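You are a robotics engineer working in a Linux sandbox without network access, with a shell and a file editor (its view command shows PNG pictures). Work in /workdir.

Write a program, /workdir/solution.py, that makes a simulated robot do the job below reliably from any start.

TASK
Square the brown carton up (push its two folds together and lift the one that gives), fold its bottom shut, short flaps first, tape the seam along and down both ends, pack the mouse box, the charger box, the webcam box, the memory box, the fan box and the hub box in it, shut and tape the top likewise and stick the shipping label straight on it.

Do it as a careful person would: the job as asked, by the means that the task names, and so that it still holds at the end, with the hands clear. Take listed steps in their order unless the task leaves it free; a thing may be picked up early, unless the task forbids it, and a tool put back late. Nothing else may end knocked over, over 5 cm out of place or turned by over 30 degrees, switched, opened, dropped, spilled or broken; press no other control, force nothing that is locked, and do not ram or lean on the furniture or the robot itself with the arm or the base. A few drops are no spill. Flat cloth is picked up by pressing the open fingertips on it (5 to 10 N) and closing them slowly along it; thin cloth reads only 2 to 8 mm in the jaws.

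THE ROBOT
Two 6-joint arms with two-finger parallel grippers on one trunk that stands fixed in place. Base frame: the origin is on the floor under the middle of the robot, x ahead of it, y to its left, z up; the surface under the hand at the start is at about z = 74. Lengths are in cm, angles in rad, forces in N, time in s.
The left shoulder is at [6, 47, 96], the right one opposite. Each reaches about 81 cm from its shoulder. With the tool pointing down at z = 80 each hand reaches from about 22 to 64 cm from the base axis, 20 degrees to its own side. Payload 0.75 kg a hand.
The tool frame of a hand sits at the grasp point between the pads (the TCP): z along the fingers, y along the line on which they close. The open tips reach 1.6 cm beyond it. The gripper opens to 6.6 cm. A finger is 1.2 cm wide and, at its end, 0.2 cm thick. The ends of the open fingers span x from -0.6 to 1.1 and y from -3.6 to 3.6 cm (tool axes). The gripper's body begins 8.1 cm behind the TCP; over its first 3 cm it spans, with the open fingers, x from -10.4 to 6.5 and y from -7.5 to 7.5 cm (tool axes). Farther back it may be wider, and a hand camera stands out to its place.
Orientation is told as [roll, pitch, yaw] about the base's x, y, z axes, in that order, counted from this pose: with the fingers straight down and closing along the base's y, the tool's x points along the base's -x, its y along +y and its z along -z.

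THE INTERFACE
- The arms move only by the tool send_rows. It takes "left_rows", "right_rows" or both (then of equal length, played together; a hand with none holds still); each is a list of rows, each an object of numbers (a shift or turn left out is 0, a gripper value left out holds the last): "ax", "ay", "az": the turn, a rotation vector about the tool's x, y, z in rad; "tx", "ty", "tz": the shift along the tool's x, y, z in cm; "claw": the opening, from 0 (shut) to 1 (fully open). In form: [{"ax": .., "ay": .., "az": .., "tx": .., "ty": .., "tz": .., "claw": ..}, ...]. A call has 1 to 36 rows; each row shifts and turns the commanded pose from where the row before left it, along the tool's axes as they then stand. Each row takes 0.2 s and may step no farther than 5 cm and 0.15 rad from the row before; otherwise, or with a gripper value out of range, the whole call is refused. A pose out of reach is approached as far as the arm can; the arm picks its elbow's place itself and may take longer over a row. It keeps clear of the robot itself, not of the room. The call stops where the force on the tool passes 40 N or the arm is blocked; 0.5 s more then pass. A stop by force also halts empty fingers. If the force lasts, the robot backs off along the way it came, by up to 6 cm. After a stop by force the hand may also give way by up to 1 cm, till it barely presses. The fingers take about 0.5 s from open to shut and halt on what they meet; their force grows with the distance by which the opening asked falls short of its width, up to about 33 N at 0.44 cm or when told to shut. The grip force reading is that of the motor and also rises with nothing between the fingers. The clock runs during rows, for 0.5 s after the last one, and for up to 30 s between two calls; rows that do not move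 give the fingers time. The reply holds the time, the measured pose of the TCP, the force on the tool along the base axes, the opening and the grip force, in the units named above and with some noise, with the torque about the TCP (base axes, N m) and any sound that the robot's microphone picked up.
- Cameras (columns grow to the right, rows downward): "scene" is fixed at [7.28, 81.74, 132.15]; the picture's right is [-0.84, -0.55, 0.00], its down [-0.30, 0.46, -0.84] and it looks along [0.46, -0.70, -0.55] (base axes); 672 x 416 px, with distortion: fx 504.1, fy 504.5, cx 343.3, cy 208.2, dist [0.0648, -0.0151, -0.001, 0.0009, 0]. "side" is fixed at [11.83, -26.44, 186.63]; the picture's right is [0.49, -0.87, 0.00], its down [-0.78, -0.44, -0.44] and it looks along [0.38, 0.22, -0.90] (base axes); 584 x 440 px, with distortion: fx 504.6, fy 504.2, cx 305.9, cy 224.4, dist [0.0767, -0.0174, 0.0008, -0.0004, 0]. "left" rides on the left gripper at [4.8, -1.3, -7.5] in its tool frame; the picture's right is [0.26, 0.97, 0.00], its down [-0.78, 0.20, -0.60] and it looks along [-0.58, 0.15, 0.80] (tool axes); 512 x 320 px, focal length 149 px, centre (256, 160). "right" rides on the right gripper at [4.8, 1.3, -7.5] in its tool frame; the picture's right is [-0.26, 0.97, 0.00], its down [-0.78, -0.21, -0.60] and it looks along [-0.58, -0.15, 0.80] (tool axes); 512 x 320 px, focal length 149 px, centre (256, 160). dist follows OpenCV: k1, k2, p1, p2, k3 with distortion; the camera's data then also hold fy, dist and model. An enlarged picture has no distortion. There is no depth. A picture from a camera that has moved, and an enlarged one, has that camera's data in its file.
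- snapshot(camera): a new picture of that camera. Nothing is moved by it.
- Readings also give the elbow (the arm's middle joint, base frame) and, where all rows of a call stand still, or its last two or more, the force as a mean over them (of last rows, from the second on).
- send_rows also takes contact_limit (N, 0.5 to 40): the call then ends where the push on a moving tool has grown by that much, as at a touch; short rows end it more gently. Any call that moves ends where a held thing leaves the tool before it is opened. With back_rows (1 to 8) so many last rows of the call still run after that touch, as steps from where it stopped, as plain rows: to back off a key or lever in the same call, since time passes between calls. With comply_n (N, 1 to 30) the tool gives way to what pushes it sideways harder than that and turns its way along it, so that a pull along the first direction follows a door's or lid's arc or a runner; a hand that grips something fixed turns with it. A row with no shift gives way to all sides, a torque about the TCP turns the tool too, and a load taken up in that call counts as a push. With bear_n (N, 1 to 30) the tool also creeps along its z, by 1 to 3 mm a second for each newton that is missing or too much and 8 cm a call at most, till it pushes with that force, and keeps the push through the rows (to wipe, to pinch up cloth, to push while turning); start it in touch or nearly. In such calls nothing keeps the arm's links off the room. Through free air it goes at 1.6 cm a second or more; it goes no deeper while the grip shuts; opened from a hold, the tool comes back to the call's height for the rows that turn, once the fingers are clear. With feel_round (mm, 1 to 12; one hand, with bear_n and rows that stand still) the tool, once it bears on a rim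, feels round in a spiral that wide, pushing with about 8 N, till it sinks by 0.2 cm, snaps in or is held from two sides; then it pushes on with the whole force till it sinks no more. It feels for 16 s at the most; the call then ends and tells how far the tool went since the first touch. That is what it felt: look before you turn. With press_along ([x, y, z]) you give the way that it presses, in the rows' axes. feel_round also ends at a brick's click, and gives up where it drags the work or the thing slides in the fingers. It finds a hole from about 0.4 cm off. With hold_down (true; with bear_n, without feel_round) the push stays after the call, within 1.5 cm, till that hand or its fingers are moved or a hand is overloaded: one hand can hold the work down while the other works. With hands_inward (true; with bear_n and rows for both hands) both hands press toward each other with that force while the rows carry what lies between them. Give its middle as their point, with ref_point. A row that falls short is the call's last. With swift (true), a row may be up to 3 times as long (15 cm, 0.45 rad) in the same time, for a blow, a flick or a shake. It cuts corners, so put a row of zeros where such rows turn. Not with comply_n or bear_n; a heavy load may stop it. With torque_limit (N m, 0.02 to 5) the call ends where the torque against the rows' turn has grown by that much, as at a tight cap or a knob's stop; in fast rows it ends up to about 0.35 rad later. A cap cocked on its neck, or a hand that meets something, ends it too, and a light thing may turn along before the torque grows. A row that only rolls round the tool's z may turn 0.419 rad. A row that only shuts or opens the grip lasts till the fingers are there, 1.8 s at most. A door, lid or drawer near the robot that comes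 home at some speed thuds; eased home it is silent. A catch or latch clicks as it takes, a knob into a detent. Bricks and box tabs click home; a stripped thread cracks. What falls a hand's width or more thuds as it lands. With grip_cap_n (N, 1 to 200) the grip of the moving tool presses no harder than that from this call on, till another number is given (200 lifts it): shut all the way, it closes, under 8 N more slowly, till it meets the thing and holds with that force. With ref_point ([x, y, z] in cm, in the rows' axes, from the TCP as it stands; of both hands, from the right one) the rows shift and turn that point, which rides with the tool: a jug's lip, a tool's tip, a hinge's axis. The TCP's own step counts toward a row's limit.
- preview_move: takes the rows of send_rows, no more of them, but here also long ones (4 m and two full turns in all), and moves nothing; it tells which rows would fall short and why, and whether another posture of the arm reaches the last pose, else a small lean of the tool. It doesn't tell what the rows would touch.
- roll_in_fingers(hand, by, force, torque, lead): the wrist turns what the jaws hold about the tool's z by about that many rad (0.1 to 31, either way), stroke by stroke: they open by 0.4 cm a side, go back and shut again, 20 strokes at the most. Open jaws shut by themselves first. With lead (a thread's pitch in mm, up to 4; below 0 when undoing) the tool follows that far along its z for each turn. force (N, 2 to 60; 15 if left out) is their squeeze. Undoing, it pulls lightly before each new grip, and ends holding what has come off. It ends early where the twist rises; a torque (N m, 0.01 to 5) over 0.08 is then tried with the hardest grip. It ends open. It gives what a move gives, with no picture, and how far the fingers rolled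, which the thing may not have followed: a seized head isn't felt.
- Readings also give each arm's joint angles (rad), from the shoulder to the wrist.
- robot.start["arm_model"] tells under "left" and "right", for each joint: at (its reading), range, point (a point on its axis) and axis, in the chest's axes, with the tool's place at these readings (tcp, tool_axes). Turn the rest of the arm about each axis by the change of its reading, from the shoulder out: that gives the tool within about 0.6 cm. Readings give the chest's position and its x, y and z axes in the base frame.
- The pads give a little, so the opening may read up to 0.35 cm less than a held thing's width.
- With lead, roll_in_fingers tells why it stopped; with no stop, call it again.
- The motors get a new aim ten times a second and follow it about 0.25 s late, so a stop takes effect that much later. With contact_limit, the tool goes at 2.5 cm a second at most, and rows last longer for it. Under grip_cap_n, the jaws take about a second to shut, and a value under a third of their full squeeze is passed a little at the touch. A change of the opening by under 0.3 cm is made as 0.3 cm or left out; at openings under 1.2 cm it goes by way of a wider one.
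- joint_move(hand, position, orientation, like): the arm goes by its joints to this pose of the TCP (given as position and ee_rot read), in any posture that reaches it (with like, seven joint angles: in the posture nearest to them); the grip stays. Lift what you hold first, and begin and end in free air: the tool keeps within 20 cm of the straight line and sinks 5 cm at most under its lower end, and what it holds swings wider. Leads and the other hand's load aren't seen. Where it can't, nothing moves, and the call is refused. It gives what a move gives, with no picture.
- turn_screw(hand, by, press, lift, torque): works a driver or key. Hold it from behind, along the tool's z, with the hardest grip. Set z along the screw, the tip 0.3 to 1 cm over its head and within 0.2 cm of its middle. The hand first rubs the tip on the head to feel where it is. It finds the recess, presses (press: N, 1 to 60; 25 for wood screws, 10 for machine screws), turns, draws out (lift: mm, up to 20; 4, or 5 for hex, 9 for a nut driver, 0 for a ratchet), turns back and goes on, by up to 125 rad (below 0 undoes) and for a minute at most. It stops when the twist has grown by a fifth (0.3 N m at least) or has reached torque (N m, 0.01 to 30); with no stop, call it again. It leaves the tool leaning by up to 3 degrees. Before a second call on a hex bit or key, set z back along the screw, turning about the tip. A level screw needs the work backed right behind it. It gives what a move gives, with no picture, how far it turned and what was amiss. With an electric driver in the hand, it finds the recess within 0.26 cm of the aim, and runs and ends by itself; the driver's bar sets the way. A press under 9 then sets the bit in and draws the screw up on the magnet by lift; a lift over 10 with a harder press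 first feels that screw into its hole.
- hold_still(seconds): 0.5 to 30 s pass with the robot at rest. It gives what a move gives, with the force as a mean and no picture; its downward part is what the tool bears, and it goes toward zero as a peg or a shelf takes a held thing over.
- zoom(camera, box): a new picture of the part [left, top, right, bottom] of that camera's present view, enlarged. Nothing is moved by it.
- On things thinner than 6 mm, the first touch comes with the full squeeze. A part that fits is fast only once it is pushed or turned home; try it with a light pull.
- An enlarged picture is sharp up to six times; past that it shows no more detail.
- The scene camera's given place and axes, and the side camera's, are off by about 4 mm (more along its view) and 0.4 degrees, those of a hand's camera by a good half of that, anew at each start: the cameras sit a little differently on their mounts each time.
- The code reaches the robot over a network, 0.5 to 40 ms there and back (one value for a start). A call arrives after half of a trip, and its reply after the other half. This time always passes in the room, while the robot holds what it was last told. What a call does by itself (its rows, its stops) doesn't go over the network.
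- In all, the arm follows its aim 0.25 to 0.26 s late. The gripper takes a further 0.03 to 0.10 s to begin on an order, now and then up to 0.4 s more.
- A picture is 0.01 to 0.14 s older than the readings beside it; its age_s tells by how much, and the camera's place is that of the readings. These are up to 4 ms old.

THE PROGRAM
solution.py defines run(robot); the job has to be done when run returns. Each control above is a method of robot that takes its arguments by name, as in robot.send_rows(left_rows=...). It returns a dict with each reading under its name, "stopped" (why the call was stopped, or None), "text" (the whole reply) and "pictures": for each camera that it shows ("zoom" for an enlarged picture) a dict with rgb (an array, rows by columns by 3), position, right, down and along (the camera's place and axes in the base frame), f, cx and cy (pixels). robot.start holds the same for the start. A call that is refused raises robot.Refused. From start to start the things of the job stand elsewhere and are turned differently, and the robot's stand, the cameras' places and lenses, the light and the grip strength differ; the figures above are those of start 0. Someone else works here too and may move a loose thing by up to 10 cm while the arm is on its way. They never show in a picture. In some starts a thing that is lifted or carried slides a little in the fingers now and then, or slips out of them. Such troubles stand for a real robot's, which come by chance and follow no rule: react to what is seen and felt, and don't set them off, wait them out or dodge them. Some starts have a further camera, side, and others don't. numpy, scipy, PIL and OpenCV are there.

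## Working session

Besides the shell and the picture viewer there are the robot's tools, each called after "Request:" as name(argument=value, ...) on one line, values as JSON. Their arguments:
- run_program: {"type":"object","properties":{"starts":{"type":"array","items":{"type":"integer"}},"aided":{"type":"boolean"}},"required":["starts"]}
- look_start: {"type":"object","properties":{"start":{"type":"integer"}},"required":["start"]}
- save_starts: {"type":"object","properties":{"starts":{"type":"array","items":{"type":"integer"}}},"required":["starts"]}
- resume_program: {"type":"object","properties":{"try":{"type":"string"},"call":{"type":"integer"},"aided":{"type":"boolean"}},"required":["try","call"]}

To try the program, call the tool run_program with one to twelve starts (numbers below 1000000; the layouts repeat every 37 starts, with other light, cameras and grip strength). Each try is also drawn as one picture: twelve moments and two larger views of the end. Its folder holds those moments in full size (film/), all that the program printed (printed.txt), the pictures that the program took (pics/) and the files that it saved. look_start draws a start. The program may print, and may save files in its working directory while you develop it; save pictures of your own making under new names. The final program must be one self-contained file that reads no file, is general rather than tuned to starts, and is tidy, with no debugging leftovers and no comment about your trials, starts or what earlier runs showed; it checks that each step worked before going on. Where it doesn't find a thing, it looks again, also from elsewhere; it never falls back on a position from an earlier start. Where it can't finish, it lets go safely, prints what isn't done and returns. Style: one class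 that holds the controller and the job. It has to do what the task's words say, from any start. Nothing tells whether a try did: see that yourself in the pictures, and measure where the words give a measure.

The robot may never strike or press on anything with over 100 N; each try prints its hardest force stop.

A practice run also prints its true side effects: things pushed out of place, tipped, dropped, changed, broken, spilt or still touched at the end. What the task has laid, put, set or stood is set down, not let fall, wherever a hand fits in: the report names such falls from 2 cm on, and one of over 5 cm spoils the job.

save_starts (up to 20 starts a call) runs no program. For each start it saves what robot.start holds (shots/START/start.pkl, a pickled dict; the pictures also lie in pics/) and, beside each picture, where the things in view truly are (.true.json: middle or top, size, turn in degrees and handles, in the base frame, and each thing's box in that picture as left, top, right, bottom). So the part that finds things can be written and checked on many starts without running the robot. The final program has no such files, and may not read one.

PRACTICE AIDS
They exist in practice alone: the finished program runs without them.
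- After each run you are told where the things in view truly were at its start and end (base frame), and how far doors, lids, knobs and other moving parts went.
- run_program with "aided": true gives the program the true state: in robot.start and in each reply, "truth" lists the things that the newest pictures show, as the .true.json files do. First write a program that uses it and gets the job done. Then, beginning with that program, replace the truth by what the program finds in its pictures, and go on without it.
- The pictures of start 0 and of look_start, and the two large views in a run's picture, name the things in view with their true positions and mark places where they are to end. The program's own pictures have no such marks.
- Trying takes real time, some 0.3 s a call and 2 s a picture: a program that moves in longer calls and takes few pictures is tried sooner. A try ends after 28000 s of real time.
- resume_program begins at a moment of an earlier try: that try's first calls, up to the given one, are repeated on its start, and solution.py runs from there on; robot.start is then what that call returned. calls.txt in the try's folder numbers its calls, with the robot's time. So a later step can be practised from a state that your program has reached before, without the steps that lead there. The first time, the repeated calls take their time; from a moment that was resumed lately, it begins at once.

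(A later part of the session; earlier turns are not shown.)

Request:
run_program(starts=[400,401,402,403,404,405,406,407,408,409,410,411])

```text
start 400: the program ran to its end; ended at 1857 s after 1271 calls; force stops 0; side effects: none; picture: runs/127_start400/film.png
truly, at the start (base frame, cm): brown carton middle [45.2, 17.3, 74.2], turned -92.0 degrees; mouse box middle [32.7, 36.4, 75.9], turned 46.0 degrees; brown carton inside top [40.7, 17.5, 82.3], turned -92.0 degrees; charger box middle [32.3, 59.6, 75.7], turned -149.0 degrees; webcam box middle [46.5, 38.4, 76.3], turned -137.0 degrees; memory box middle [54.6, 61.0, 75.0], turned 110.0 degrees; fan box middle [56.0, 36.6, 75.2], turned 7.0 degrees; hub box middle [49.0, 51.2, 75.2], turned -24.0 degrees; shipping label middle [43.2, -32.7, 81.5], turned -106.0 degrees; brown carton back bottom flap middle [35.4, 1.7, 75.1], turned to 0.0 degrees (shut 90.0, open 0.0); brown carton back wall middle [44.5, 1.4, 75.1], turned to 178.0 degrees (shut 90.0, open 0.0); brown carton front bottom flap middle [36.1, 17.7, 74.2], turned to 0.0 degrees (shut 90.0, open 0.0); brown carton left bottom flap middle [36.6, 20.7, 74.8], turned to 0.0 degrees (shut 90.0, open 0.0); brown carton left wall middle [45.3, 20.3, 74.8], turned to 2.0 degrees (shut 90.0, open 0.0); brown carton back top flap middle [53.7, 1.0, 75.1], turned to 0.0 degrees (shut 90.0, open 0.0); red tape gun middle [43.1, -16.9, 76.9], turned -2.0 degrees
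truly, at the end (base frame, cm): brown carton middle [37.3, -11.5, 79.2], turned 179.0 degrees; mouse box middle [37.5, -6.5, 76.2], turned -1.0 degrees; brown carton inside top [37.4, -3.3, 74.8], turned 179.0 degrees; charger box middle [37.7, -5.9, 79.8], turned -1.0 degrees; webcam box middle [38.1, 1.9, 77.0], turned 88.0 degrees; memory box middle [31.1, -5.0, 75.7], turned 177.0 degrees; fan box middle [44.3, -7.3, 75.9], turned 179.0 degrees; hub box middle [43.4, -0.4, 75.9], turned -1.0 degrees; shipping label middle [30.4, -41.6, 74.0], turned -34.0 degrees; label feeder middle [45.7, -33.5, 77.7], turned -106.0 degrees
truly, parts that move: brown carton back bottom flap turns from 90 (shut) to 0 (open) degrees: 0 at the start, -2.7 to 90.3 on the way, 90 at the end; brown carton back wall turns from 90 (shut) to 0 (open) degrees: 178 at the start, 45 to 178 on the way, 89 at the end; brown carton front bottom flap turns from 90 (shut) to 0 (open) degrees: 0 at the start, -1.3 to 90.3 on the way, 90 at the end; brown carton left bottom flap turns from 90 (shut) to 0 (open) degrees: 0 at the start, 0 to 142.1 on the way, 89.7 at the end; brown carton left wall turns from 90 (shut) to 0 (open) degrees: 2 at the start, 2 to 99.8 on the way, 91 at the end; brown carton back top flap turns from 90 (shut) to 0 (open) degrees: 0 at the start, -151.8 to 90.3 on the way, 90.3 at the end; brown carton left top flap turns from 90 (shut) to 0 (open) degrees: 0 at the start, 0 to 146.1 on the way, 90 at the end; brown carton front top flap turns from 90 (shut) to 0 (open) degrees: 0 at the start, -153.9 to 90.3 on the way, 90.2 at the end
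Trouble: a pose is out of reach
Trouble: the feeder is not to be seen
Trouble: the feeder is not to be seen
Trouble: the feeder is not to be seen
Trouble: the feeder is not to be seen
Trouble: the feeder is not to be seen
Not done: peel the label off; lay it on the carton; press it down; take the hands away

start 401: the program ran to its end; ended at 1230 s after 862 calls; force stops 0; side effects: none; picture: runs/127_start401/film.png
truly, at the start (base frame, cm): brown carton middle [38.7, 2.1, 74.2], turned -83.0 degrees; mouse box middle [32.7, 25.1, 75.9], turned 75.0 degrees; brown carton inside top [34.3, 1.5, 82.3], turned -83.0 degrees; charger box middle [37.8, 40.5, 75.7], turned 50.0 degrees; webcam box middle [59.0, 5.0, 76.3], turned 77.0 degrees; memory box middle [54.7, 32.7, 75.0], turned 18.0 degrees; fan box middle [43.7, 26.1, 75.2], turned -59.0 degrees; hub box middle [68.9, 28.3, 75.2], turned 31.0 degrees; shipping label middle [47.4, -51.8, 81.5], turned -118.0 degrees; brown carton back bottom flap middle [31.6, -14.9, 75.1], turned to 0.0 degrees (shut 90.0, open 0.0); brown carton back wall middle [40.7, -13.8, 75.1], turned to 178.0 degrees (shut 90.0, open 0.0); brown carton right bottom flap middle [32.4, -17.8, 74.5], turned to -0.0 degrees (shut 90.0, open 0.0); brown carton right wall middle [41.1, -16.8, 74.5], turned to 2.0 degrees (shut 90.0, open 0.0); brown carton front bottom flap middle [29.6, 1.0, 74.2], turned to 0.0 degrees (shut 90.0, open 0.0); brown carton left bottom flap middle [29.6, 4.0, 74.8], turned to 0.0 degrees (shut 90.0, open 0.0); brown carton left wall middle [38.3, 5.1, 74.8], turned to 2.0 degrees (shut 90.0, open 0.0)
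truly, at the end (base frame, cm): brown carton middle [37.4, -13.0, 79.2], turned 179.0 degrees; mouse box middle [37.4, -7.9, 76.2], turned 179.0 degrees; brown carton inside top [37.5, -4.8, 74.8], turned 179.0 degrees; charger box middle [37.3, -7.6, 79.8], turned 179.0 degrees; webcam box middle [37.6, 0.5, 77.0], turned -92.0 degrees; memory box middle [31.2, -6.5, 75.7], turned 179.0 degrees; fan box middle [44.4, -9.0, 75.9], turned 180.0 degrees; hub box middle [43.6, -1.8, 75.9], turned 179.0 degrees; shipping label middle [37.7, -8.7, 84.5], turned -90.0 degrees; label feeder middle [49.7, -53.0, 77.7], turned -118.0 degrees; red tape gun middle [44.8, -33.8, 76.9], turned -4.0 degrees
truly, parts that move: brown carton back bottom flap turns from 90 (shut) to 0 (open) degrees: 0 at the start, -3.2 to 90.3 on the way, 90 at the end; brown carton back wall turns from 90 (shut) to 0 (open) degrees: 178 at the start, 45 to 178 on the way, 89.6 at the end; brown carton right bottom flap turns from 90 (shut) to 0 (open) degrees: -0 at the start, -0 to 140.9 on the way, 89.7 at the end; brown carton right wall turns from 90 (shut) to 0 (open) degrees: 2 at the start, 2 to 135 on the way, 90.4 at the end; brown carton front bottom flap turns from 90 (shut) to 0 (open) degrees: 0 at the start, -0.9 to 90.3 on the way, 90 at the end; brown carton left bottom flap turns from 90 (shut) to 0 (open) degrees: 0 at the start, 0 to 142.2 on the way, 89.7 at the end; brown carton left wall turns from 90 (shut) to 0 (open) degrees: 2 at the start, 2 to 100.2 on the way, 90.4 at the end; brown carton left top flap turns from 90 (shut) to 0 (open) degrees: 0 at the start, 0 to 143.8 on the way, 89.9 at the end

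start 402: the program ran to its end; ended at 1256 s after 858 calls; force stops 0; side effects: none; picture: runs/127_start402/film.png
truly, at the start (base frame, cm): brown carton middle [48.0, 13.0, 74.2], turned -90.0 degrees; mouse box middle [39.2, 36.4, 75.9], turned -58.0 degrees; brown carton inside top [43.5, 13.0, 82.3], turned -90.0 degrees; charger box middle [69.1, 36.7, 75.7], turned 52.0 degrees; webcam box middle [66.1, 10.4, 76.3], turned -180.0 degrees; memory box middle [58.6, 48.7, 75.0], turned -139.0 degrees; fan box middle [50.9, 37.2, 75.2], turned 28.0 degrees; hub box middle [72.0, 44.9, 75.2], turned 85.0 degrees; shipping label middle [58.5, -37.5, 81.5], turned -90.0 degrees; brown carton left bottom flap middle [39.3, 16.0, 74.8], turned to 0.0 degrees (shut 90.0, open 0.0); brown carton back bottom flap middle [38.9, -3.0, 75.1], turned to 0.0 degrees (shut 90.0, open 0.0); brown carton left wall middle [48.0, 16.0, 74.8], turned to 2.0 degrees (shut 90.0, open 0.0); brown carton front bottom flap middle [38.9, 13.0, 74.2], turned to 0.0 degrees (shut 90.0, open 0.0); brown carton back wall middle [48.0, -3.0, 75.1], turned to 178.0 degrees (shut 90.0, open 0.0); brown carton left top flap middle [56.7, 16.0, 74.8], turned to 0.0 degrees (shut 90.0, open 0.0); brown carton front top flap middle [57.1, 13.0, 74.2], turned to 0.0 degrees (shut 90.0, open 0.0)
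truly, at the end (base frame, cm): brown carton middle [37.6, -12.4, 79.2], turned 179.0 degrees; mouse box middle [37.8, -7.2, 76.2], turned -2.0 degrees; brown carton inside top [37.8, -4.2, 74.8], turned 179.0 degrees; charger box middle [37.9, -6.9, 79.8], turned 178.0 degrees; webcam box middle [38.7, 1.1, 77.0], turned 87.0 degrees; memory box middle [31.7, -5.6, 75.7], turned -2.0 degrees; fan box middle [44.7, -8.5, 75.9], turned 178.0 degrees; hub box middle [44.1, -1.1, 75.9], turned 1.0 degrees; shipping label middle [38.5, -8.3, 84.5], turned -91.0 degrees
truly, parts that move: brown carton left bottom flap turns from 90 (shut) to 0 (open) degrees: 0 at the start, 0 to 143.1 on the way, 89.7 at the end; brown carton back bottom flap turns from 90 (shut) to 0 (open) degrees: 0 at the start, -3.3 to 90.3 on the way, 90 at the end; brown carton left wall turns from 90 (shut) to 0 (open) degrees: 2 at the start, 2 to 98.2 on the way, 91.8 at the end; brown carton front bottom flap turns from 90 (shut) to 0 (open) degrees: 0 at the start, -0.9 to 90.3 on the way, 90 at the end; brown carton back wall turns from 90 (shut) to 0 (open) degrees: 178 at the start, 45 to 178 on the way, 88.2 at the end; brown carton left top flap turns from 90 (shut) to 0 (open) degrees: 0 at the start, 0 to 146 on the way, 89.9 at the end; brown carton front top flap turns from 90 (shut) to 0 (open) degrees: 0 at the start, -154.5 to 90.3 on the way, 90.2 at the end; brown carton back top flap turns from 90 (shut) to 0 (open) degrees: 0 at the start, -151.4 to 90.3 on the way, 90.2 at the end

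start 403: the program ran to its end; ended at 1186 s after 832 calls; force stops 0; side effects: none; picture: runs/127_start403/film.png
truly, at the start (base frame, cm): brown carton middle [43.0, 3.0, 74.2], turned -90.0 degrees; mouse box middle [32.8, 34.7, 75.9], turned -63.0 degrees; brown carton inside top [38.5, 3.0, 82.3], turned -90.0 degrees; charger box middle [46.7, 23.9, 75.7], turned -116.0 degrees; webcam box middle [62.1, 9.5, 76.3], turned -88.0 degrees; memory box middle [59.5, 31.5, 75.0], turned -46.0 degrees; fan box middle [53.1, 41.4, 75.2], turned 65.0 degrees; hub box middle [57.2, 20.2, 75.2], turned 110.0 degrees; shipping label middle [53.5, -47.5, 81.5], turned -90.0 degrees; brown carton back bottom flap middle [33.9, -13.0, 75.1], turned to 0.0 degrees (shut 90.0, open 0.0); brown carton back wall middle [43.0, -13.0, 75.1], turned to 178.0 degrees (shut 90.0, open 0.0); brown carton right bottom flap middle [34.3, -16.0, 74.5], turned to -0.0 degrees (shut 90.0, open 0.0); brown carton front bottom flap middle [33.9, 3.0, 74.2], turned to 0.0 degrees (shut 90.0, open 0.0); brown carton right wall middle [43.0, -16.0, 74.5], turned to 2.0 degrees (shut 90.0, open 0.0); brown carton left bottom flap middle [34.3, 6.0, 74.8], turned to 0.0 degrees (shut 90.0, open 0.0); brown carton left wall middle [43.0, 6.0, 74.8], turned to 2.0 degrees (shut 90.0, open 0.0)
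truly, at the end (base frame, cm): brown carton middle [37.8, -13.0, 79.2], turned 179.0 degrees; mouse box middle [37.7, -8.0, 76.2], turned 0.0 degrees; brown carton inside top [37.9, -4.9, 74.8], turned 179.0 degrees; charger box middle [38.0, -7.5, 79.8], turned -1.0 degrees; webcam box middle [38.3, 0.5, 77.0], turned 88.0 degrees; memory box middle [31.3, -6.7, 75.7], turned -1.0 degrees; fan box middle [44.9, -8.9, 75.9], turned 90.0 degrees; hub box middle [44.0, -1.7, 75.9], turned 177.0 degrees; shipping label middle [38.1, -8.8, 84.5], turned -90.0 degrees; label feeder middle [56.1, -47.5, 77.7], turned -90.0 degrees; red tape gun middle [45.4, -32.2, 76.9], turned 0.0 degrees
truly, parts that move: brown carton back bottom flap turns from 90 (shut) to 0 (open) degrees: 0 at the start, -2.5 to 90.3 on the way, 90 at the end; brown carton back wall turns from 90 (shut) to 0 (open) degrees: 178 at the start, 45 to 178 on the way, 89.8 at the end; brown carton right bottom flap turns from 90 (shut) to 0 (open) degrees: -0 at the start, -0 to 141.6 on the way, 89.7 at the end; brown carton front bottom flap turns from 90 (shut) to 0 (open) degrees: 0 at the start, -1.3 to 90.3 on the way, 90 at the end; brown carton right wall turns from 90 (shut) to 0 (open) degrees: 2 at the start, 2 to 135 on the way, 90.2 at the end; brown carton left bottom flap turns from 90 (shut) to 0 (open) degrees: 0 at the start, 0 to 142.2 on the way, 89.7 at the end; brown carton left wall turns from 90 (shut) to 0 (open) degrees: 2 at the start, 2 to 99.5 on the way, 90.2 at the end; brown carton left top flap turns from 90 (shut) to 0 (open) degrees: 0 at the start, 0 to 145.6 on the way, 89.9 at the end

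start 404: the program ran to its end; ended at 1240 s after 878 calls; force stops 0; side effects: none; picture: runs/127_start404/film.png
truly, at the start (base frame, cm): brown carton middle [43.0, 13.0, 74.2], turned -90.0 degrees; mouse box middle [45.8, 31.6, 75.9], turned 117.0 degrees; brown carton inside top [38.5, 13.0, 82.3], turned -90.0 degrees; charger box middle [64.3, 48.5, 75.7], turned 137.0 degrees; webcam box middle [57.3, 34.5, 76.3], turned -94.0 degrees; memory box middle [34.5, 37.6, 75.0], turned 113.0 degrees; fan box middle [66.4, 32.4, 75.2], turned -76.0 degrees; hub box middle [52.4, 48.4, 75.2], turned -117.0 degrees; shipping label middle [53.5, -37.5, 81.5], turned -90.0 degrees; brown carton back bottom flap middle [33.9, -3.0, 75.1], turned to 0.0 degrees (shut 90.0, open 0.0); brown carton right bottom flap middle [34.3, -6.0, 74.5], turned to -0.0 degrees (shut 90.0, open 0.0); brown carton back wall middle [43.0, -3.0, 75.1], turned to 178.0 degrees (shut 90.0, open 0.0); brown carton front bottom flap middle [33.9, 13.0, 74.2], turned to 0.0 degrees (shut 90.0, open 0.0); brown carton left bottom flap middle [34.3, 16.0, 74.8], turned to 0.0 degrees (shut 90.0, open 0.0); brown carton right wall middle [43.0, -6.0, 74.5], turned to 2.0 degrees (shut 90.0, open 0.0); brown carton left wall middle [43.0, 16.0, 74.8], turned to 2.0 degrees (shut 90.0, open 0.0)
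truly, at the end (base frame, cm): brown carton middle [38.1, -13.7, 79.2], turned 180.0 degrees; mouse box middle [38.1, -8.7, 76.2], turned 180.0 degrees; charger box middle [38.4, -8.0, 79.8], turned 180.0 degrees; webcam box middle [38.4, -0.2, 77.0], turned 88.0 degrees; memory box middle [31.7, -7.3, 75.7], turned 180.0 degrees; fan box middle [44.8, -9.3, 75.9], turned 88.0 degrees; hub box middle [44.2, -2.7, 75.9], turned 0.0 degrees; shipping label middle [38.4, -9.6, 84.5], turned -90.0 degrees; label feeder middle [56.1, -37.5, 77.7], turned -90.0 degrees
truly, parts that move: brown carton back bottom flap turns from 90 (shut) to 0 (open) degrees: 0 at the start, -2.7 to 90.3 on the way, 90 at the end; brown carton right bottom flap turns from 90 (shut) to 0 (open) degrees: -0 at the start, -0 to 141.9 on the way, 89.7 at the end; brown carton back wall turns from 90 (shut) to 0 (open) degrees: 178 at the start, 45 to 178 on the way, 89.7 at the end; brown carton front bottom flap turns from 90 (shut) to 0 (open) degrees: 0 at the start, -1.4 to 90.3 on the way, 90 at the end; brown carton left bottom flap turns from 90 (shut) to 0 (open) degrees: 0 at the start, 0 to 143.1 on the way, 89.7 at the end; brown carton right wall turns from 90 (shut) to 0 (open) degrees: 2 at the start, 2 to 135 on the way, 90.3 at the end; brown carton left wall turns from 90 (shut) to 0 (open) degrees: 2 at the start, 2 to 99.7 on the way, 90.3 at the end; brown carton left top flap turns from 90 (shut) to 0 (open) degrees: 0 at the start, 0 to 145 on the way, 89.9 at the end

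start 405: the program ran to its end; ended at 1256 s after 888 calls; force stops 0; side effects: none; picture: runs/127_start405/film.png
truly, at the start (base frame, cm): brown carton middle [37.7, 14.5, 74.2], turned -68.0 degrees; mouse box middle [32.7, 34.0, 75.9], turned 49.0 degrees; brown carton inside top [33.6, 12.8, 82.3], turned -68.0 degrees; charger box middle [34.7, 50.3, 75.7], turned -103.0 degrees; webcam box middle [56.1, 37.3, 76.3], turned 147.0 degrees; memory box middle [46.5, 42.2, 75.0], turned 18.0 degrees; fan box middle [61.0, 11.8, 75.2], turned 82.0 degrees; hub box middle [67.7, 37.1, 75.2], turned 104.0 degrees; shipping label middle [54.6, -40.7, 81.5], turned -92.0 degrees; brown carton back bottom flap middle [35.3, -3.7, 75.1], turned to 0.0 degrees (shut 90.0, open 0.0); brown carton front bottom flap middle [29.3, 11.1, 74.2], turned to 0.0 degrees (shut 90.0, open 0.0); brown carton right bottom flap middle [36.8, -6.4, 74.5], turned to -0.0 degrees (shut 90.0, open 0.0); brown carton left bottom flap middle [28.5, 14.0, 74.8], turned to 0.0 degrees (shut 90.0, open 0.0); brown carton back wall middle [43.7, -0.3, 75.1], turned to 178.0 degrees (shut 90.0, open 0.0); brown carton right wall middle [44.9, -3.1, 74.5], turned to 2.0 degrees (shut 90.0, open 0.0); brown carton left wall middle [36.6, 17.3, 74.8], turned to 2.0 degrees (shut 90.0, open 0.0)
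truly, at the end (base frame, cm): brown carton middle [37.8, -13.5, 79.2], turned 177.0 degrees; mouse box middle [38.2, -7.8, 76.2], turned 176.0 degrees; brown carton inside top [38.2, -5.4, 74.8], turned 177.0 degrees; charger box middle [38.2, -8.1, 79.8], turned -3.0 degrees; webcam box middle [38.3, 0.0, 77.8], turned -95.0 degrees; memory box middle [31.9, -6.5, 75.7], turned 176.0 degrees; fan box middle [45.0, -9.6, 75.9], turned 85.0 degrees; hub box middle [44.0, -2.3, 75.9], turned 175.0 degrees; shipping label middle [38.3, -9.5, 84.5], turned -93.0 degrees; label feeder middle [57.2, -40.8, 77.7], turned -92.0 degrees
truly, parts that move: brown carton back bottom flap turns from 90 (shut) to 0 (open) degrees: 0 at the start, -3.2 to 90.3 on the way, 90 at the end; brown carton front bottom flap turns from 90 (shut) to 0 (open) degrees: 0 at the start, -1.2 to 90.3 on the way, 90 at the end; brown carton right bottom flap turns from 90 (shut) to 0 (open) degrees: -0 at the start, -0 to 141.8 on the way, 89.7 at the end; brown carton left bottom flap turns from 90 (shut) to 0 (open) degrees: 0 at the start, 0 to 142.3 on the way, 89.7 at the end; brown carton back wall turns from 90 (shut) to 0 (open) degrees: 178 at the start, 45 to 178 on the way, 89 at the end; brown carton right wall turns from 90 (shut) to 0 (open) degrees: 2 at the start, 2 to 135 on the way, 91 at the end; brown carton left wall turns from 90 (shut) to 0 (open) degrees: 2 at the start, 2 to 99.8 on the way, 91 at the end; brown carton left top flap turns from 90 (shut) to 0 (open) degrees: 0 at the start, 0 to 146.1 on the way, 89.9 at the end
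Trouble: the arm stopped short (stopped in row 3 (left hand): the held thing left the tool; the commanded pose is now the measured one)

start 406: the program ran to its end; ended at 1214 s after 844 calls; force stops 0; side effects: none; picture: runs/127_start406/film.png
truly, at the start (base frame, cm): brown carton middle [48.6, 2.2, 74.2], turned -83.0 degrees; mouse box middle [36.1, 22.0, 75.9], turned 35.0 degrees; brown carton inside top [44.2, 1.6, 82.3], turned -83.0 degrees; charger box middle [46.6, 42.5, 75.7], turned -170.0 degrees; webcam box middle [56.9, 41.5, 76.3], turned -153.0 degrees; memory box middle [34.6, 38.0, 75.0], turned -79.0 degrees; fan box middle [66.8, 27.6, 75.2], turned 159.0 degrees; hub box middle [50.4, 22.1, 75.2], turned 138.0 degrees; shipping label middle [67.2, -38.8, 81.5], turned -88.0 degrees; brown carton front bottom flap middle [39.5, 1.1, 74.2], turned to 0.0 degrees (shut 90.0, open 0.0); brown carton left bottom flap middle [39.5, 4.1, 74.8], turned to 0.0 degrees (shut 90.0, open 0.0); brown carton back bottom flap middle [41.5, -14.8, 75.1], turned to 0.0 degrees (shut 90.0, open 0.0); brown carton left wall middle [48.2, 5.2, 74.8], turned to 2.0 degrees (shut 90.0, open 0.0); brown carton back wall middle [50.6, -13.7, 75.1], turned to 178.0 degrees (shut 90.0, open 0.0); brown carton left top flap middle [56.9, 6.3, 74.8], turned to 0.0 degrees (shut 90.0, open 0.0); brown carton front top flap middle [57.6, 3.4, 74.2], turned to 0.0 degrees (shut 90.0, open 0.0)
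truly, at the end (base frame, cm): brown carton middle [37.5, -13.4, 79.2], turned 178.0 degrees; mouse box middle [37.4, -7.4, 76.2], turned 178.0 degrees; brown carton inside top [37.7, -5.2, 74.8], turned 178.0 degrees; charger box middle [37.6, -8.1, 79.8], turned -2.0 degrees; webcam box middle [38.2, 0.2, 76.8], turned 88.0 degrees; memory box middle [31.1, -6.3, 75.7], turned -1.0 degrees; fan box middle [44.5, -9.2, 75.9], turned 176.0 degrees; hub box middle [43.6, -2.1, 75.9], turned 177.0 degrees; shipping label middle [38.0, -9.0, 84.5], turned -92.0 degrees; red tape gun middle [44.2, -37.4, 76.9], turned -17.0 degrees
truly, parts that move: brown carton front bottom flap turns from 90 (shut) to 0 (open) degrees: 0 at the start, -1.5 to 90.3 on the way, 90 at the end; brown carton left bottom flap turns from 90 (shut) to 0 (open) degrees: 0 at the start, 0 to 141.8 on the way, 89.7 at the end; brown carton back bottom flap turns from 90 (shut) to 0 (open) degrees: 0 at the start, -2.6 to 90.3 on the way, 90 at the end; brown carton left wall turns from 90 (shut) to 0 (open) degrees: 2 at the start, 2 to 98.2 on the way, 90.3 at the end; brown carton back wall turns from 90 (shut) to 0 (open) degrees: 178 at the start, 45 to 178 on the way, 89.7 at the end; brown carton left top flap turns from 90 (shut) to 0 (open) degrees: 0 at the start, 0 to 145.7 on the way, 89.9 at the end; brown carton front top flap turns from 90 (shut) to 0 (open) degrees: 0 at the start, -153.2 to 90.3 on the way, 90.2 at the end; brown carton back top flap turns from 90 (shut) to 0 (open) degrees: 0 at the start, -152.2 to 90.3 on the way, 90.2 at the end

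start 407: the program ran to its end; ended at 1274 s after 915 calls; force stops 0; side effects: none; picture: runs/127_start407/film.png
truly, at the start (base frame, cm): brown carton middle [39.1, 2.4, 74.2], turned -73.0 degrees; mouse box middle [54.9, 21.6, 75.9], turned -101.0 degrees; brown carton inside top [34.8, 1.1, 82.3], turned -73.0 degrees; charger box middle [32.4, 23.2, 75.7], turned 78.0 degrees; webcam box middle [65.2, -10.1, 76.3], turned -109.0 degrees; memory box middle [42.1, 21.8, 75.0], turned -161.0 degrees; fan box middle [36.3, 41.8, 75.2], turned 177.0 degrees; hub box middle [66.7, 40.3, 75.2], turned -7.0 degrees; shipping label middle [47.0, -50.6, 81.5], turned -83.0 degrees; brown carton back bottom flap middle [35.1, -15.5, 75.1], turned to 0.0 degrees (shut 90.0, open 0.0); brown carton back wall middle [43.8, -12.8, 75.1], turned to 178.0 degrees (shut 90.0, open 0.0); brown carton front bottom flap middle [30.4, -0.2, 74.2], turned to 0.0 degrees (shut 90.0, open 0.0); brown carton left bottom flap middle [29.9, 2.8, 74.8], turned to 0.0 degrees (shut 90.0, open 0.0); brown carton left wall middle [38.2, 5.3, 74.8], turned to 2.0 degrees (shut 90.0, open 0.0); brown carton back top flap middle [52.5, -10.2, 75.1], turned to 0.0 degrees (shut 90.0, open 0.0); brown carton front top flap middle [47.8, 5.1, 74.2], turned to 0.0 degrees (shut 90.0, open 0.0)
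truly, at the end (base frame, cm): brown carton middle [37.5, -12.7, 79.2], turned -180.0 degrees; mouse box middle [37.4, -7.7, 76.2], turned 1.0 degrees; brown carton inside top [37.5, -4.6, 74.8], turned -180.0 degrees; charger box middle [37.7, -7.3, 79.8], turned 180.0 degrees; webcam box middle [37.9, 0.7, 77.0], turned 88.0 degrees; memory box middle [31.3, -6.1, 75.7], turned 1.0 degrees; fan box middle [44.2, -8.8, 75.9], turned 0.0 degrees; hub box middle [43.2, -1.3, 75.9], turned -3.0 degrees; shipping label middle [38.0, -8.1, 84.5], turned -87.0 degrees; label feeder middle [49.7, -50.3, 77.7], turned -82.0 degrees; red tape gun middle [44.3, -30.7, 76.9], turned -1.0 degrees
truly, parts that move: brown carton back bottom flap turns from 90 (shut) to 0 (open) degrees: 0 at the start, -2.5 to 90.3 on the way, 90 at the end; brown carton back wall turns from 90 (shut) to 0 (open) degrees: 178 at the start, 45 to 178 on the way, 89.6 at the end; brown carton front bottom flap turns from 90 (shut) to 0 (open) degrees: 0 at the start, -1.1 to 90.3 on the way, 90 at the end; brown carton left bottom flap turns from 90 (shut) to 0 (open) degrees: 0 at the start, 0 to 141.6 on the way, 89.7 at the end; brown carton left wall turns from 90 (shut) to 0 (open) degrees: 2 at the start, 2 to 98.6 on the way, 90.4 at the end; brown carton back top flap turns from 90 (shut) to 0 (open) degrees: 0 at the start, -152 to 90.3 on the way, 90.2 at the end; brown carton front top flap turns from 90 (shut) to 0 (open) degrees: 0 at the start, -155.3 to 90.3 on the way, 90.2 at the end; brown carton left top flap turns from 90 (shut) to 0 (open) degrees: 0 at the start, 0 to 144.6 on the way, 89.9 at the end

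start 408: the program ran to its end; ended at 1207 s after 861 calls; force stops 0; side effects: none; picture: runs/127_start408/film.png
truly, at the start (base frame, cm): mouse box middle [47.7, 19.9, 75.9], turned -99.0 degrees; brown carton inside top [34.4, -2.1, 82.3], turned -60.0 degrees; charger box middle [48.5, 30.9, 75.7], turned -175.0 degrees; webcam box middle [62.9, 34.0, 76.3], turned 23.0 degrees; memory box middle [32.7, 25.1, 75.0], turned -41.0 degrees; fan box middle [37.7, 43.3, 75.2], turned -104.0 degrees; hub box middle [58.2, 22.9, 75.2], turned 21.0 degrees; shipping label middle [49.6, -48.4, 81.5], turned -85.0 degrees; brown carton front bottom flap middle [30.3, -4.4, 74.2], turned to 0.0 degrees (shut 90.0, open 0.0); brown carton left bottom flap middle [29.2, -1.6, 74.8], turned to 0.0 degrees (shut 90.0, open 0.0); brown carton back bottom flap middle [38.2, -18.3, 75.1], turned to 0.0 degrees (shut 90.0, open 0.0); brown carton left wall middle [36.8, 2.7, 74.8], turned to 2.0 degrees (shut 90.0, open 0.0); brown carton back wall middle [46.2, -13.8, 75.1], turned to 178.0 degrees (shut 90.0, open 0.0); brown carton right bottom flap middle [40.0, -20.7, 74.5], turned to -0.0 degrees (shut 90.0, open 0.0); brown carton right wall middle [47.7, -16.4, 74.5], turned to 2.0 degrees (shut 90.0, open 0.0); brown carton left top flap middle [44.4, 7.1, 74.8], turned to 0.0 degrees (shut 90.0, open 0.0)
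truly, at the end (base frame, cm): brown carton middle [37.8, -13.5, 79.2], turned 180.0 degrees; mouse box middle [37.7, -8.3, 76.2], turned -1.0 degrees; brown carton inside top [37.8, -5.3, 74.8], turned 180.0 degrees; charger box middle [38.0, -8.0, 79.8], turned 0.0 degrees; webcam box middle [38.2, 0.0, 76.8], turned 90.0 degrees; memory box middle [31.5, -6.9, 75.7], turned -2.0 degrees; fan box middle [44.7, -9.2, 75.9], turned -89.0 degrees; hub box middle [43.8, -2.1, 75.9], turned -179.0 degrees; shipping label middle [38.1, -9.1, 84.5], turned -91.0 degrees; label feeder middle [52.2, -48.2, 77.7], turned -85.0 degrees
truly, parts that move: brown carton front bottom flap turns from 90 (shut) to 0 (open) degrees: 0 at the start, -1.3 to 90.3 on the way, 90 at the end; brown carton left bottom flap turns from 90 (shut) to 0 (open) degrees: 0 at the start, 0 to 141.6 on the way, 89.7 at the end; brown carton back bottom flap turns from 90 (shut) to 0 (open) degrees: 0 at the start, -2.5 to 90.3 on the way, 90 at the end; brown carton left wall turns from 90 (shut) to 0 (open) degrees: 2 at the start, 2 to 99.4 on the way, 90.2 at the end; brown carton back wall turns from 90 (shut) to 0 (open) degrees: 178 at the start, 45 to 178 on the way, 89.8 at the end; brown carton right bottom flap turns from 90 (shut) to 0 (open) degrees: -0 at the start, -0 to 142 on the way, 89.7 at the end; brown carton right wall turns from 90 (shut) to 0 (open) degrees: 2 at the start, 2 to 135 on the way, 90.2 at the end; brown carton left top flap turns from 90 (shut) to 0 (open) degrees: 0 at the start, 0 to 146.1 on the way, 89.9 at the end

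start 409: the program ran to its end; ended at 1227 s after 856 calls; force stops 0; side effects: none; picture: runs/127_start409/film.png
truly, at the start (base frame, cm): brown carton middle [42.0, 12.6, 74.2], turned -89.0 degrees; mouse box middle [36.5, 30.5, 75.9], turned -1.0 degrees; brown carton inside top [37.5, 12.5, 82.3], turned -89.0 degrees; charger box middle [41.9, 40.3, 75.7], turned -80.0 degrees; webcam box middle [49.4, 29.5, 76.3], turned -32.0 degrees; memory box middle [69.6, 39.2, 75.0], turned 28.0 degrees; fan box middle [56.1, 42.7, 75.2], turned -35.0 degrees; hub box middle [61.8, 15.4, 75.2], turned 8.0 degrees; shipping label middle [57.3, -41.5, 81.5], turned -74.0 degrees; brown carton back bottom flap middle [33.1, -3.5, 75.1], turned to 0.0 degrees (shut 90.0, open 0.0); brown carton front bottom flap middle [32.9, 12.4, 74.2], turned to 0.0 degrees (shut 90.0, open 0.0); brown carton back wall middle [42.2, -3.4, 75.1], turned to 178.0 degrees (shut 90.0, open 0.0); brown carton left bottom flap middle [33.2, 15.5, 74.8], turned to 0.0 degrees (shut 90.0, open 0.0); brown carton left wall middle [41.9, 15.6, 74.8], turned to 2.0 degrees (shut 90.0, open 0.0); brown carton back top flap middle [51.4, -3.3, 75.1], turned to 0.0 degrees (shut 90.0, open 0.0); brown carton front top flap middle [51.1, 12.7, 74.2], turned to 0.0 degrees (shut 90.0, open 0.0)
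truly, at the end (base frame, cm): brown carton middle [36.6, -13.6, 79.2], turned 177.0 degrees; mouse box middle [36.7, -8.3, 76.2], turned 176.0 degrees; brown carton inside top [36.9, -5.4, 74.8], turned 177.0 degrees; charger box middle [36.9, -8.1, 79.8], turned -4.0 degrees; webcam box middle [37.4, -0.1, 77.0], turned 85.0 degrees; memory box middle [30.7, -6.7, 75.7], turned 175.0 degrees; fan box middle [43.4, -9.6, 75.9], turned 86.0 degrees; hub box middle [42.7, -2.4, 75.9], turned 172.0 degrees; shipping label middle [36.9, -9.2, 84.5], turned -92.0 degrees; label feeder middle [59.8, -40.8, 77.7], turned -74.0 degrees
truly, parts that move: brown carton back bottom flap turns from 90 (shut) to 0 (open) degrees: 0 at the start, -3.3 to 90.3 on the way, 90 at the end; brown carton front bottom flap turns from 90 (shut) to 0 (open) degrees: 0 at the start, -1 to 90.3 on the way, 90 at the end; brown carton back wall turns from 90 (shut) to 0 (open) degrees: 178 at the start, 45 to 178 on the way, 88.8 at the end; brown carton left bottom flap turns from 90 (shut) to 0 (open) degrees: 0 at the start, 0 to 142.4 on the way, 89.7 at the end; brown carton left wall turns from 90 (shut) to 0 (open) degrees: 2 at the start, 2 to 97.6 on the way, 91.2 at the end; brown carton back top flap turns from 90 (shut) to 0 (open) degrees: 0 at the start, -153.6 to 90.3 on the way, 90.2 at the end; brown carton front top flap turns from 90 (shut) to 0 (open) degrees: 0 at the start, -150.9 to 90.3 on the way, 90.2 at the end; brown carton left top flap turns from 90 (shut) to 0 (open) degrees: 0 at the start, 0 to 145.4 on the way, 89.9 at the end

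start 410: the program ran to its end; ended at 1212 s after 823 calls; force stops 0; side effects: none; picture: runs/127_start410/film.png
truly, at the start (base frame, cm): brown carton middle [42.5, 5.9, 74.2], turned -77.0 degrees; mouse box middle [42.3, 24.4, 75.9], turned 79.0 degrees; brown carton inside top [38.2, 4.9, 82.3], turned -77.0 degrees; charger box middle [55.9, 46.9, 75.7], turned 85.0 degrees; webcam box middle [59.0, 33.5, 76.3], turned 60.0 degrees; memory box middle [46.5, 37.8, 75.0], turned -180.0 degrees; fan box middle [57.6, 20.2, 75.2], turned -49.0 degrees; hub box middle [35.9, 35.6, 75.2], turned -171.0 degrees; shipping label middle [61.4, -43.8, 81.5], turned -104.0 degrees; brown carton front bottom flap middle [33.6, 3.8, 74.2], turned to 0.0 degrees (shut 90.0, open 0.0); brown carton left bottom flap middle [33.3, 6.9, 74.8], turned to 0.0 degrees (shut 90.0, open 0.0); brown carton back bottom flap middle [37.2, -11.8, 75.1], turned to 0.0 degrees (shut 90.0, open 0.0); brown carton left wall middle [41.9, 8.8, 74.8], turned to 2.0 degrees (shut 90.0, open 0.0); brown carton back wall middle [46.1, -9.7, 75.1], turned to 178.0 degrees (shut 90.0, open 0.0); brown carton left top flap middle [50.4, 10.8, 74.8], turned to 0.0 degrees (shut 90.0, open 0.0); brown carton front top flap middle [51.4, 7.9, 74.2], turned to 0.0 degrees (shut 90.0, open 0.0)
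truly, at the end (base frame, cm): brown carton middle [37.8, -12.9, 79.2], turned 178.0 degrees; mouse box middle [37.8, -7.8, 76.2], turned 178.0 degrees; brown carton inside top [38.1, -4.7, 74.8], turned 178.0 degrees; charger box middle [38.1, -7.1, 79.8], turned -2.0 degrees; webcam box middle [38.7, 0.6, 76.8], turned -93.0 degrees; memory box middle [31.8, -5.9, 75.7], turned -3.0 degrees; fan box middle [45.0, -9.0, 75.9], turned -2.0 degrees; hub box middle [44.0, -1.4, 75.9], turned -3.0 degrees; shipping label middle [38.1, -8.7, 84.5], turned -92.0 degrees
truly, parts that move: brown carton front bottom flap turns from 90 (shut) to 0 (open) degrees: 0 at the start, -1.5 to 90.3 on the way, 90 at the end; brown carton left bottom flap turns from 90 (shut) to 0 (open) degrees: 0 at the start, 0 to 142 on the way, 89.7 at the end; brown carton back bottom flap turns from 90 (shut) to 0 (open) degrees: 0 at the start, -2.6 to 90.3 on the way, 90 at the end; brown carton left wall turns from 90 (shut) to 0 (open) degrees: 2 at the start, 2 to 98.1 on the way, 90.6 at the end; brown carton back wall turns from 90 (shut) to 0 (open) degrees: 178 at the start, 45 to 178 on the way, 89.4 at the end; brown carton left top flap turns from 90 (shut) to 0 (open) degrees: 0 at the start, 0 to 146 on the way, 89.9 at the end; brown carton front top flap turns from 90 (shut) to 0 (open) degrees: 0 at the start, -153.2 to 90.3 on the way, 90.2 at the end; brown carton back top flap turns from 90 (shut) to 0 (open) degrees: 0 at the start, -151.3 to 90.3 on the way, 90.2 at the end

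start 411: the program ran to its end; ended at 1249 s after 882 calls; force stops 0; side effects: none; picture: runs/127_start411/film.png
truly, at the start (base frame, cm): mouse box middle [33.2, 18.3, 75.9], turned -71.0 degrees; brown carton inside top [40.0, 1.3, 82.3], turned -91.0 degrees; charger box middle [42.4, 34.0, 75.7], turned -69.0 degrees; webcam box middle [63.4, 16.1, 76.3], turned -46.0 degrees; memory box middle [45.3, 21.3, 75.0], turned 156.0 degrees; fan box middle [65.4, -11.1, 75.2], turned 79.0 degrees; hub box middle [55.2, 27.7, 75.2], turned -3.0 degrees; shipping label middle [64.2, -56.7, 81.5], turned -97.0 degrees; brown carton back bottom flap middle [35.2, -14.6, 75.1], turned to 0.0 degrees (shut 90.0, open 0.0); brown carton back wall middle [44.3, -14.7, 75.1], turned to 178.0 degrees (shut 90.0, open 0.0); brown carton right bottom flap middle [35.5, -17.6, 74.5], turned to -0.0 degrees (shut 90.0, open 0.0); brown carton right wall middle [44.3, -17.8, 74.5], turned to 2.0 degrees (shut 90.0, open 0.0); brown carton back top flap middle [53.4, -14.8, 75.1], turned to 0.0 degrees (shut 90.0, open 0.0); brown carton right top flap middle [53.0, -17.8, 74.5], turned to -0.0 degrees (shut 90.0, open 0.0); brown carton front bottom flap middle [35.3, 1.4, 74.2], turned to 0.0 degrees (shut 90.0, open 0.0); brown carton left bottom flap middle [35.8, 4.4, 74.8], turned to 0.0 degrees (shut 90.0, open 0.0)
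truly, at the end (base frame, cm): brown carton middle [37.6, -13.4, 79.2], turned 179.0 degrees; mouse box middle [37.7, -8.4, 76.2], turned -1.0 degrees; brown carton inside top [37.7, -5.2, 74.8], turned 179.0 degrees; charger box middle [37.6, -8.0, 79.8], turned -1.0 degrees; webcam box middle [38.3, 0.1, 77.0], turned 87.0 degrees; memory box middle [31.5, -6.8, 75.7], turned 178.0 degrees; fan box middle [44.6, -9.5, 75.9], turned 179.0 degrees; hub box middle [44.1, -2.1, 75.9], turned 178.0 degrees; shipping label middle [37.9, -9.3, 84.5], turned -92.0 degrees; red tape gun middle [42.9, -42.3, 76.9], turned -2.0 degrees
truly, parts that move: brown carton back bottom flap turns from 90 (shut) to 0 (open) degrees: 0 at the start, -2.4 to 90.3 on the way, 90 at the end; brown carton back wall turns from 90 (shut) to 0 (open) degrees: 178 at the start, 45 to 178 on the way, 89.3 at the end; brown carton right bottom flap turns from 90 (shut) to 0 (open) degrees: -0 at the start, -0 to 141.6 on the way, 89.7 at the end; brown carton right wall turns from 90 (shut) to 0 (open) degrees: 2 at the start, 2 to 135 on the way, 90.8 at the end; brown carton back top flap turns from 90 (shut) to 0 (open) degrees: 0 at the start, -151.3 to 90.3 on the way, 90.2 at the end; brown carton right top flap turns from 90 (shut) to 0 (open) degrees: -0 at the start, -0 to 145.8 on the way, 89.9 at the end; brown carton front bottom flap turns from 90 (shut) to 0 (open) degrees: 0 at the start, -1 to 90.3 on the way, 90 at the end; brown carton left bottom flap turns from 90 (shut) to 0 (open) degrees: 0 at the start, 0 to 142.5 on the way, 89.7 at the end
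```

```bash
cd /workdir && cat ver.py && W=170 H=125 python3 ver.py 127 401 402 403 404 405 406 && cp v/ver.png v/ver_a.png && W=170 H=125 python3 ver.py 127 407 408 409 410 411 && cp v/ver.png v/ver_b.png; ls runs/127_start400 runs/127_start400/pics | tail -30; grep -n "" runs/127_start400/calls.txt | sed -n 780,900p | cut -c1-150
```

```text
"""python3 ver.py RUN [starts...] -> v/ver.png : per start the tape close-ups (bottom, top) and the last picture"""
import sys,glob,json,cv2,numpy as np,os,re
run=sys.argv[1]; only=sys.argv[2:]
W,H=int(os.environ.get('W',215)),int(os.environ.get('H',170))
rows=[]
for d in sorted(glob.glob('/workdir/runs/%s_start*'%run),key=lambda d:int(d.split('start')[1])):
    st=d.split('start')[1]
    if only and st not in only: continue
    calls=[l.split() for l in open(d+'/calls.txt')]
    pics=sorted(glob.glob(d+'/pics/*_zoom.png'),key=lambda f:int(os.path.basename(f).split('_')[0]))
    groups=[];k=0;prev=False
    for c in calls:
        z=c[3].startswith('zoom')
        if z:
            if not prev: groups.append([])
            groups[-1].append((pics[k],float(c[1]))); k+=1
        prev=z
    def single(g):
        p=json.load(open(g[0][0][:-4]+'.json'))['position']
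        return len(g)==1 and 10<p[0]<75 and -35<p[1]<15 and p[2]<118 and g[0][1]>300
    sets=[];cur=[]
    for g in groups:
        if single(g): cur.append(g[0][0])
        elif cur:
            if len(cur)>=2: sets.append(cur)
            cur=[]
    chosen=[]
    for s in sets: chosen+=(s+[None]*3)[:3]
    last=[p for p,_ in groups[-1]][-1]
    if len(sets)!=2: print(st,'sets',[len(s) for s in sets])
    chosen=(chosen[:3]+chosen[-3:]+[None]*6)[:6]+[last]
    ims=[]
    for f in chosen:
        im=cv2.imread(f) if f else np.zeros((H,W,3),'u1')
        if f and f!=last:
            j=json.load(open(f[:-4]+'.json')); a=np.degrees(np.arctan2(j['right'][2],-j['down'][2]))
            im=cv2.warpAffine(im,cv2.getRotationMatrix2D((im.shape[1]/2,im.shape[0]/2),a,1),im.shape[1::-1])
        ims.append(cv2.resize(im,(W,H),interpolation=cv2.INTER_AREA))
    row=np.hstack(ims); cv2.putText(row,st,(3,16),0,.6,(0,0,255),2); rows.append(row)
cv2.imwrite('/workdir/v/ver.png',np.vstack(rows))
955_zoom.json
955_zoom.png
956_zoom.json
956_zoom.png
957_zoom.json
957_zoom.png
959_zoom.json
959_zoom.png
963_zoom.json
963_zoom.png
966_zoom.json
966_zoom.png
969_zoom.json
969_zoom.png
972_zoom.json
972_zoom.png
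975_zoom.json
975_zoom.png
980_zoom.json
980_zoom.png
985_zoom.json
985_zoom.png
988_zoom.json
988_zoom.png
991_zoom.json
991_zoom.png
995_zoom.json
995_zoom.png
998_zoom.json
998_zoom.png
780:780 1051.8 s zoom
781:781 1051.8 s zoom
782:782 1051.8 s zoom
783:783 1053.3 s send_rows
784:784 1054.3 s send_rows
785:785 1054.3 s zoom
786:786 1054.3 s zoom
787:787 1054.4 s zoom
788:788 1056.2 s send_rows
789:789 1057.1 s send_rows
790:790 1058.6 s send_rows
791:791 1068.1 s send_rows
792:792 1069.6 s send_rows
793:793 1072.5 s send_rows
794:794 1072.6 s zoom
795:795 1072.6 s zoom
796:796 1072.7 s zoom
797:797 1073.1 s zoom
798:798 1073.2 s zoom
799:799 1075.1 s send_rows
800:800 1076.0 s send_rows
801:801 1077.0 s send_rows
802:802 1078.1 s send_rows
803:803 1079.0 s send_rows
804:804 1079.7 s send_rows
805:805 1080.4 s send_rows
806:806 1081.1 s send_rows
807:807 1081.8 s send_rows
808:808 1081.9 s zoom
809:809 1081.9 s zoom
810:810 1082.0 s zoom
811:811 1083.2 s send_rows
812:812 1086.7 s send_rows
813:813 1088.2 s send_rows
814:814 1088.2 s zoom
815:815 1088.3 s zoom
816:816 1088.3 s zoom
817:817 1090.7 s send_rows
818:818 1092.6 s send_rows
819:819 1095.2 s send_rows
820:820 1097.9 s send_rows
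821:821 1102.4 s send_rows
822:822 1105.3 s send_rows
823:823 1106.8 s send_rows
824:824 1109.2 s send_rows
825:825 1110.1 s send_rows
826:826 1111.0 s send_rows
827:827 1112.1 s send_rows
828:828 1113.0 s send_rows
829:829 1113.9 s send_rows
830:830 1114.7 s send_rows
831:831 1115.4 s send_rows
832:832 1115.4 s zoom
833:833 1115.5 s zoom
834:834 1115.5 s zoom
835:835 1119.0 s send_rows
836:836 1123.1 s send_rows
837:837 1124.8 s send_rows
838:838 1124.8 s zoom
839:839 1124.9 s zoom
840:840 1124.9 s zoom
841:841 1129.4 s send_rows
842:842 1130.9 s send_rows
843:843 1133.6 s send_rows
844:844 1135.7 s send_rows
845:845 1135.7 s zoom
846:846 1135.8 s zoom
847:847 1135.8 s zoom
848:848 1146.1 s send_rows
849:849 1148.0 s send_rows
850:850 1149.3 s send_rows
851:851 1150.8 s send_rows
852:852 1150.8 s zoom
853:853 1150.9 s zoom
854:854 1150.9 s zoom
855:855 1151.4 s zoom
856:856 1151.4 s zoom
857:857 1155.8 s send_rows
858:858 1161.8 s send_rows
859:859 1161.8 s zoom
860:860 1165.2 s send_rows
861:861 1165.2 s zoom
862:862 1172.0 s send_rows
863:863 1172.0 s zoom
864:864 1177.5 s send_rows
865:865 1177.5 s zoom
866:866 1177.5 s zoom
867:867 1183.5 s send_rows
868:868 1183.5 s zoom
869:869 1183.5 s zoom
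870:870 1183.6 s zoom
871:871 1185.2 s send_rows
872:872 1186.5 s send_rows
873:873 1187.4 s send_rows
874:874 1188.3 s send_rows
875:875 1189.8 s send_rows
876:876 1191.4 s send_rows
877:877 1193.5 s send_rows
878:878 1194.6 s send_rows
879:879 1196.1 s send_rows
880:880 1198.4 s send_rows
881:881 1200.2 s send_rows
882:882 1205.5 s send_rows
883:883 1205.5 s zoom
884:884 1205.6 s zoom
885:885 1209.8 s send_rows
886:886 1211.0 s joint_move
887:887 1212.5 s send_rows
888:888 1212.6 s zoom
889:889 1212.6 s zoom
890:890 1212.7 s zoom
891:891 1213.1 s zoom
892:892 1213.1 s zoom
893:893 1213.2 s zoom
894:894 1215.3 s send_rows
895:895 1216.6 s joint_move
896:896 1220.1 s send_rows
897:897 1220.2 s zoom
898:898 1220.2 s zoom
899:899 1220.2 s zoom
900:900 1220.3 s zoom
```

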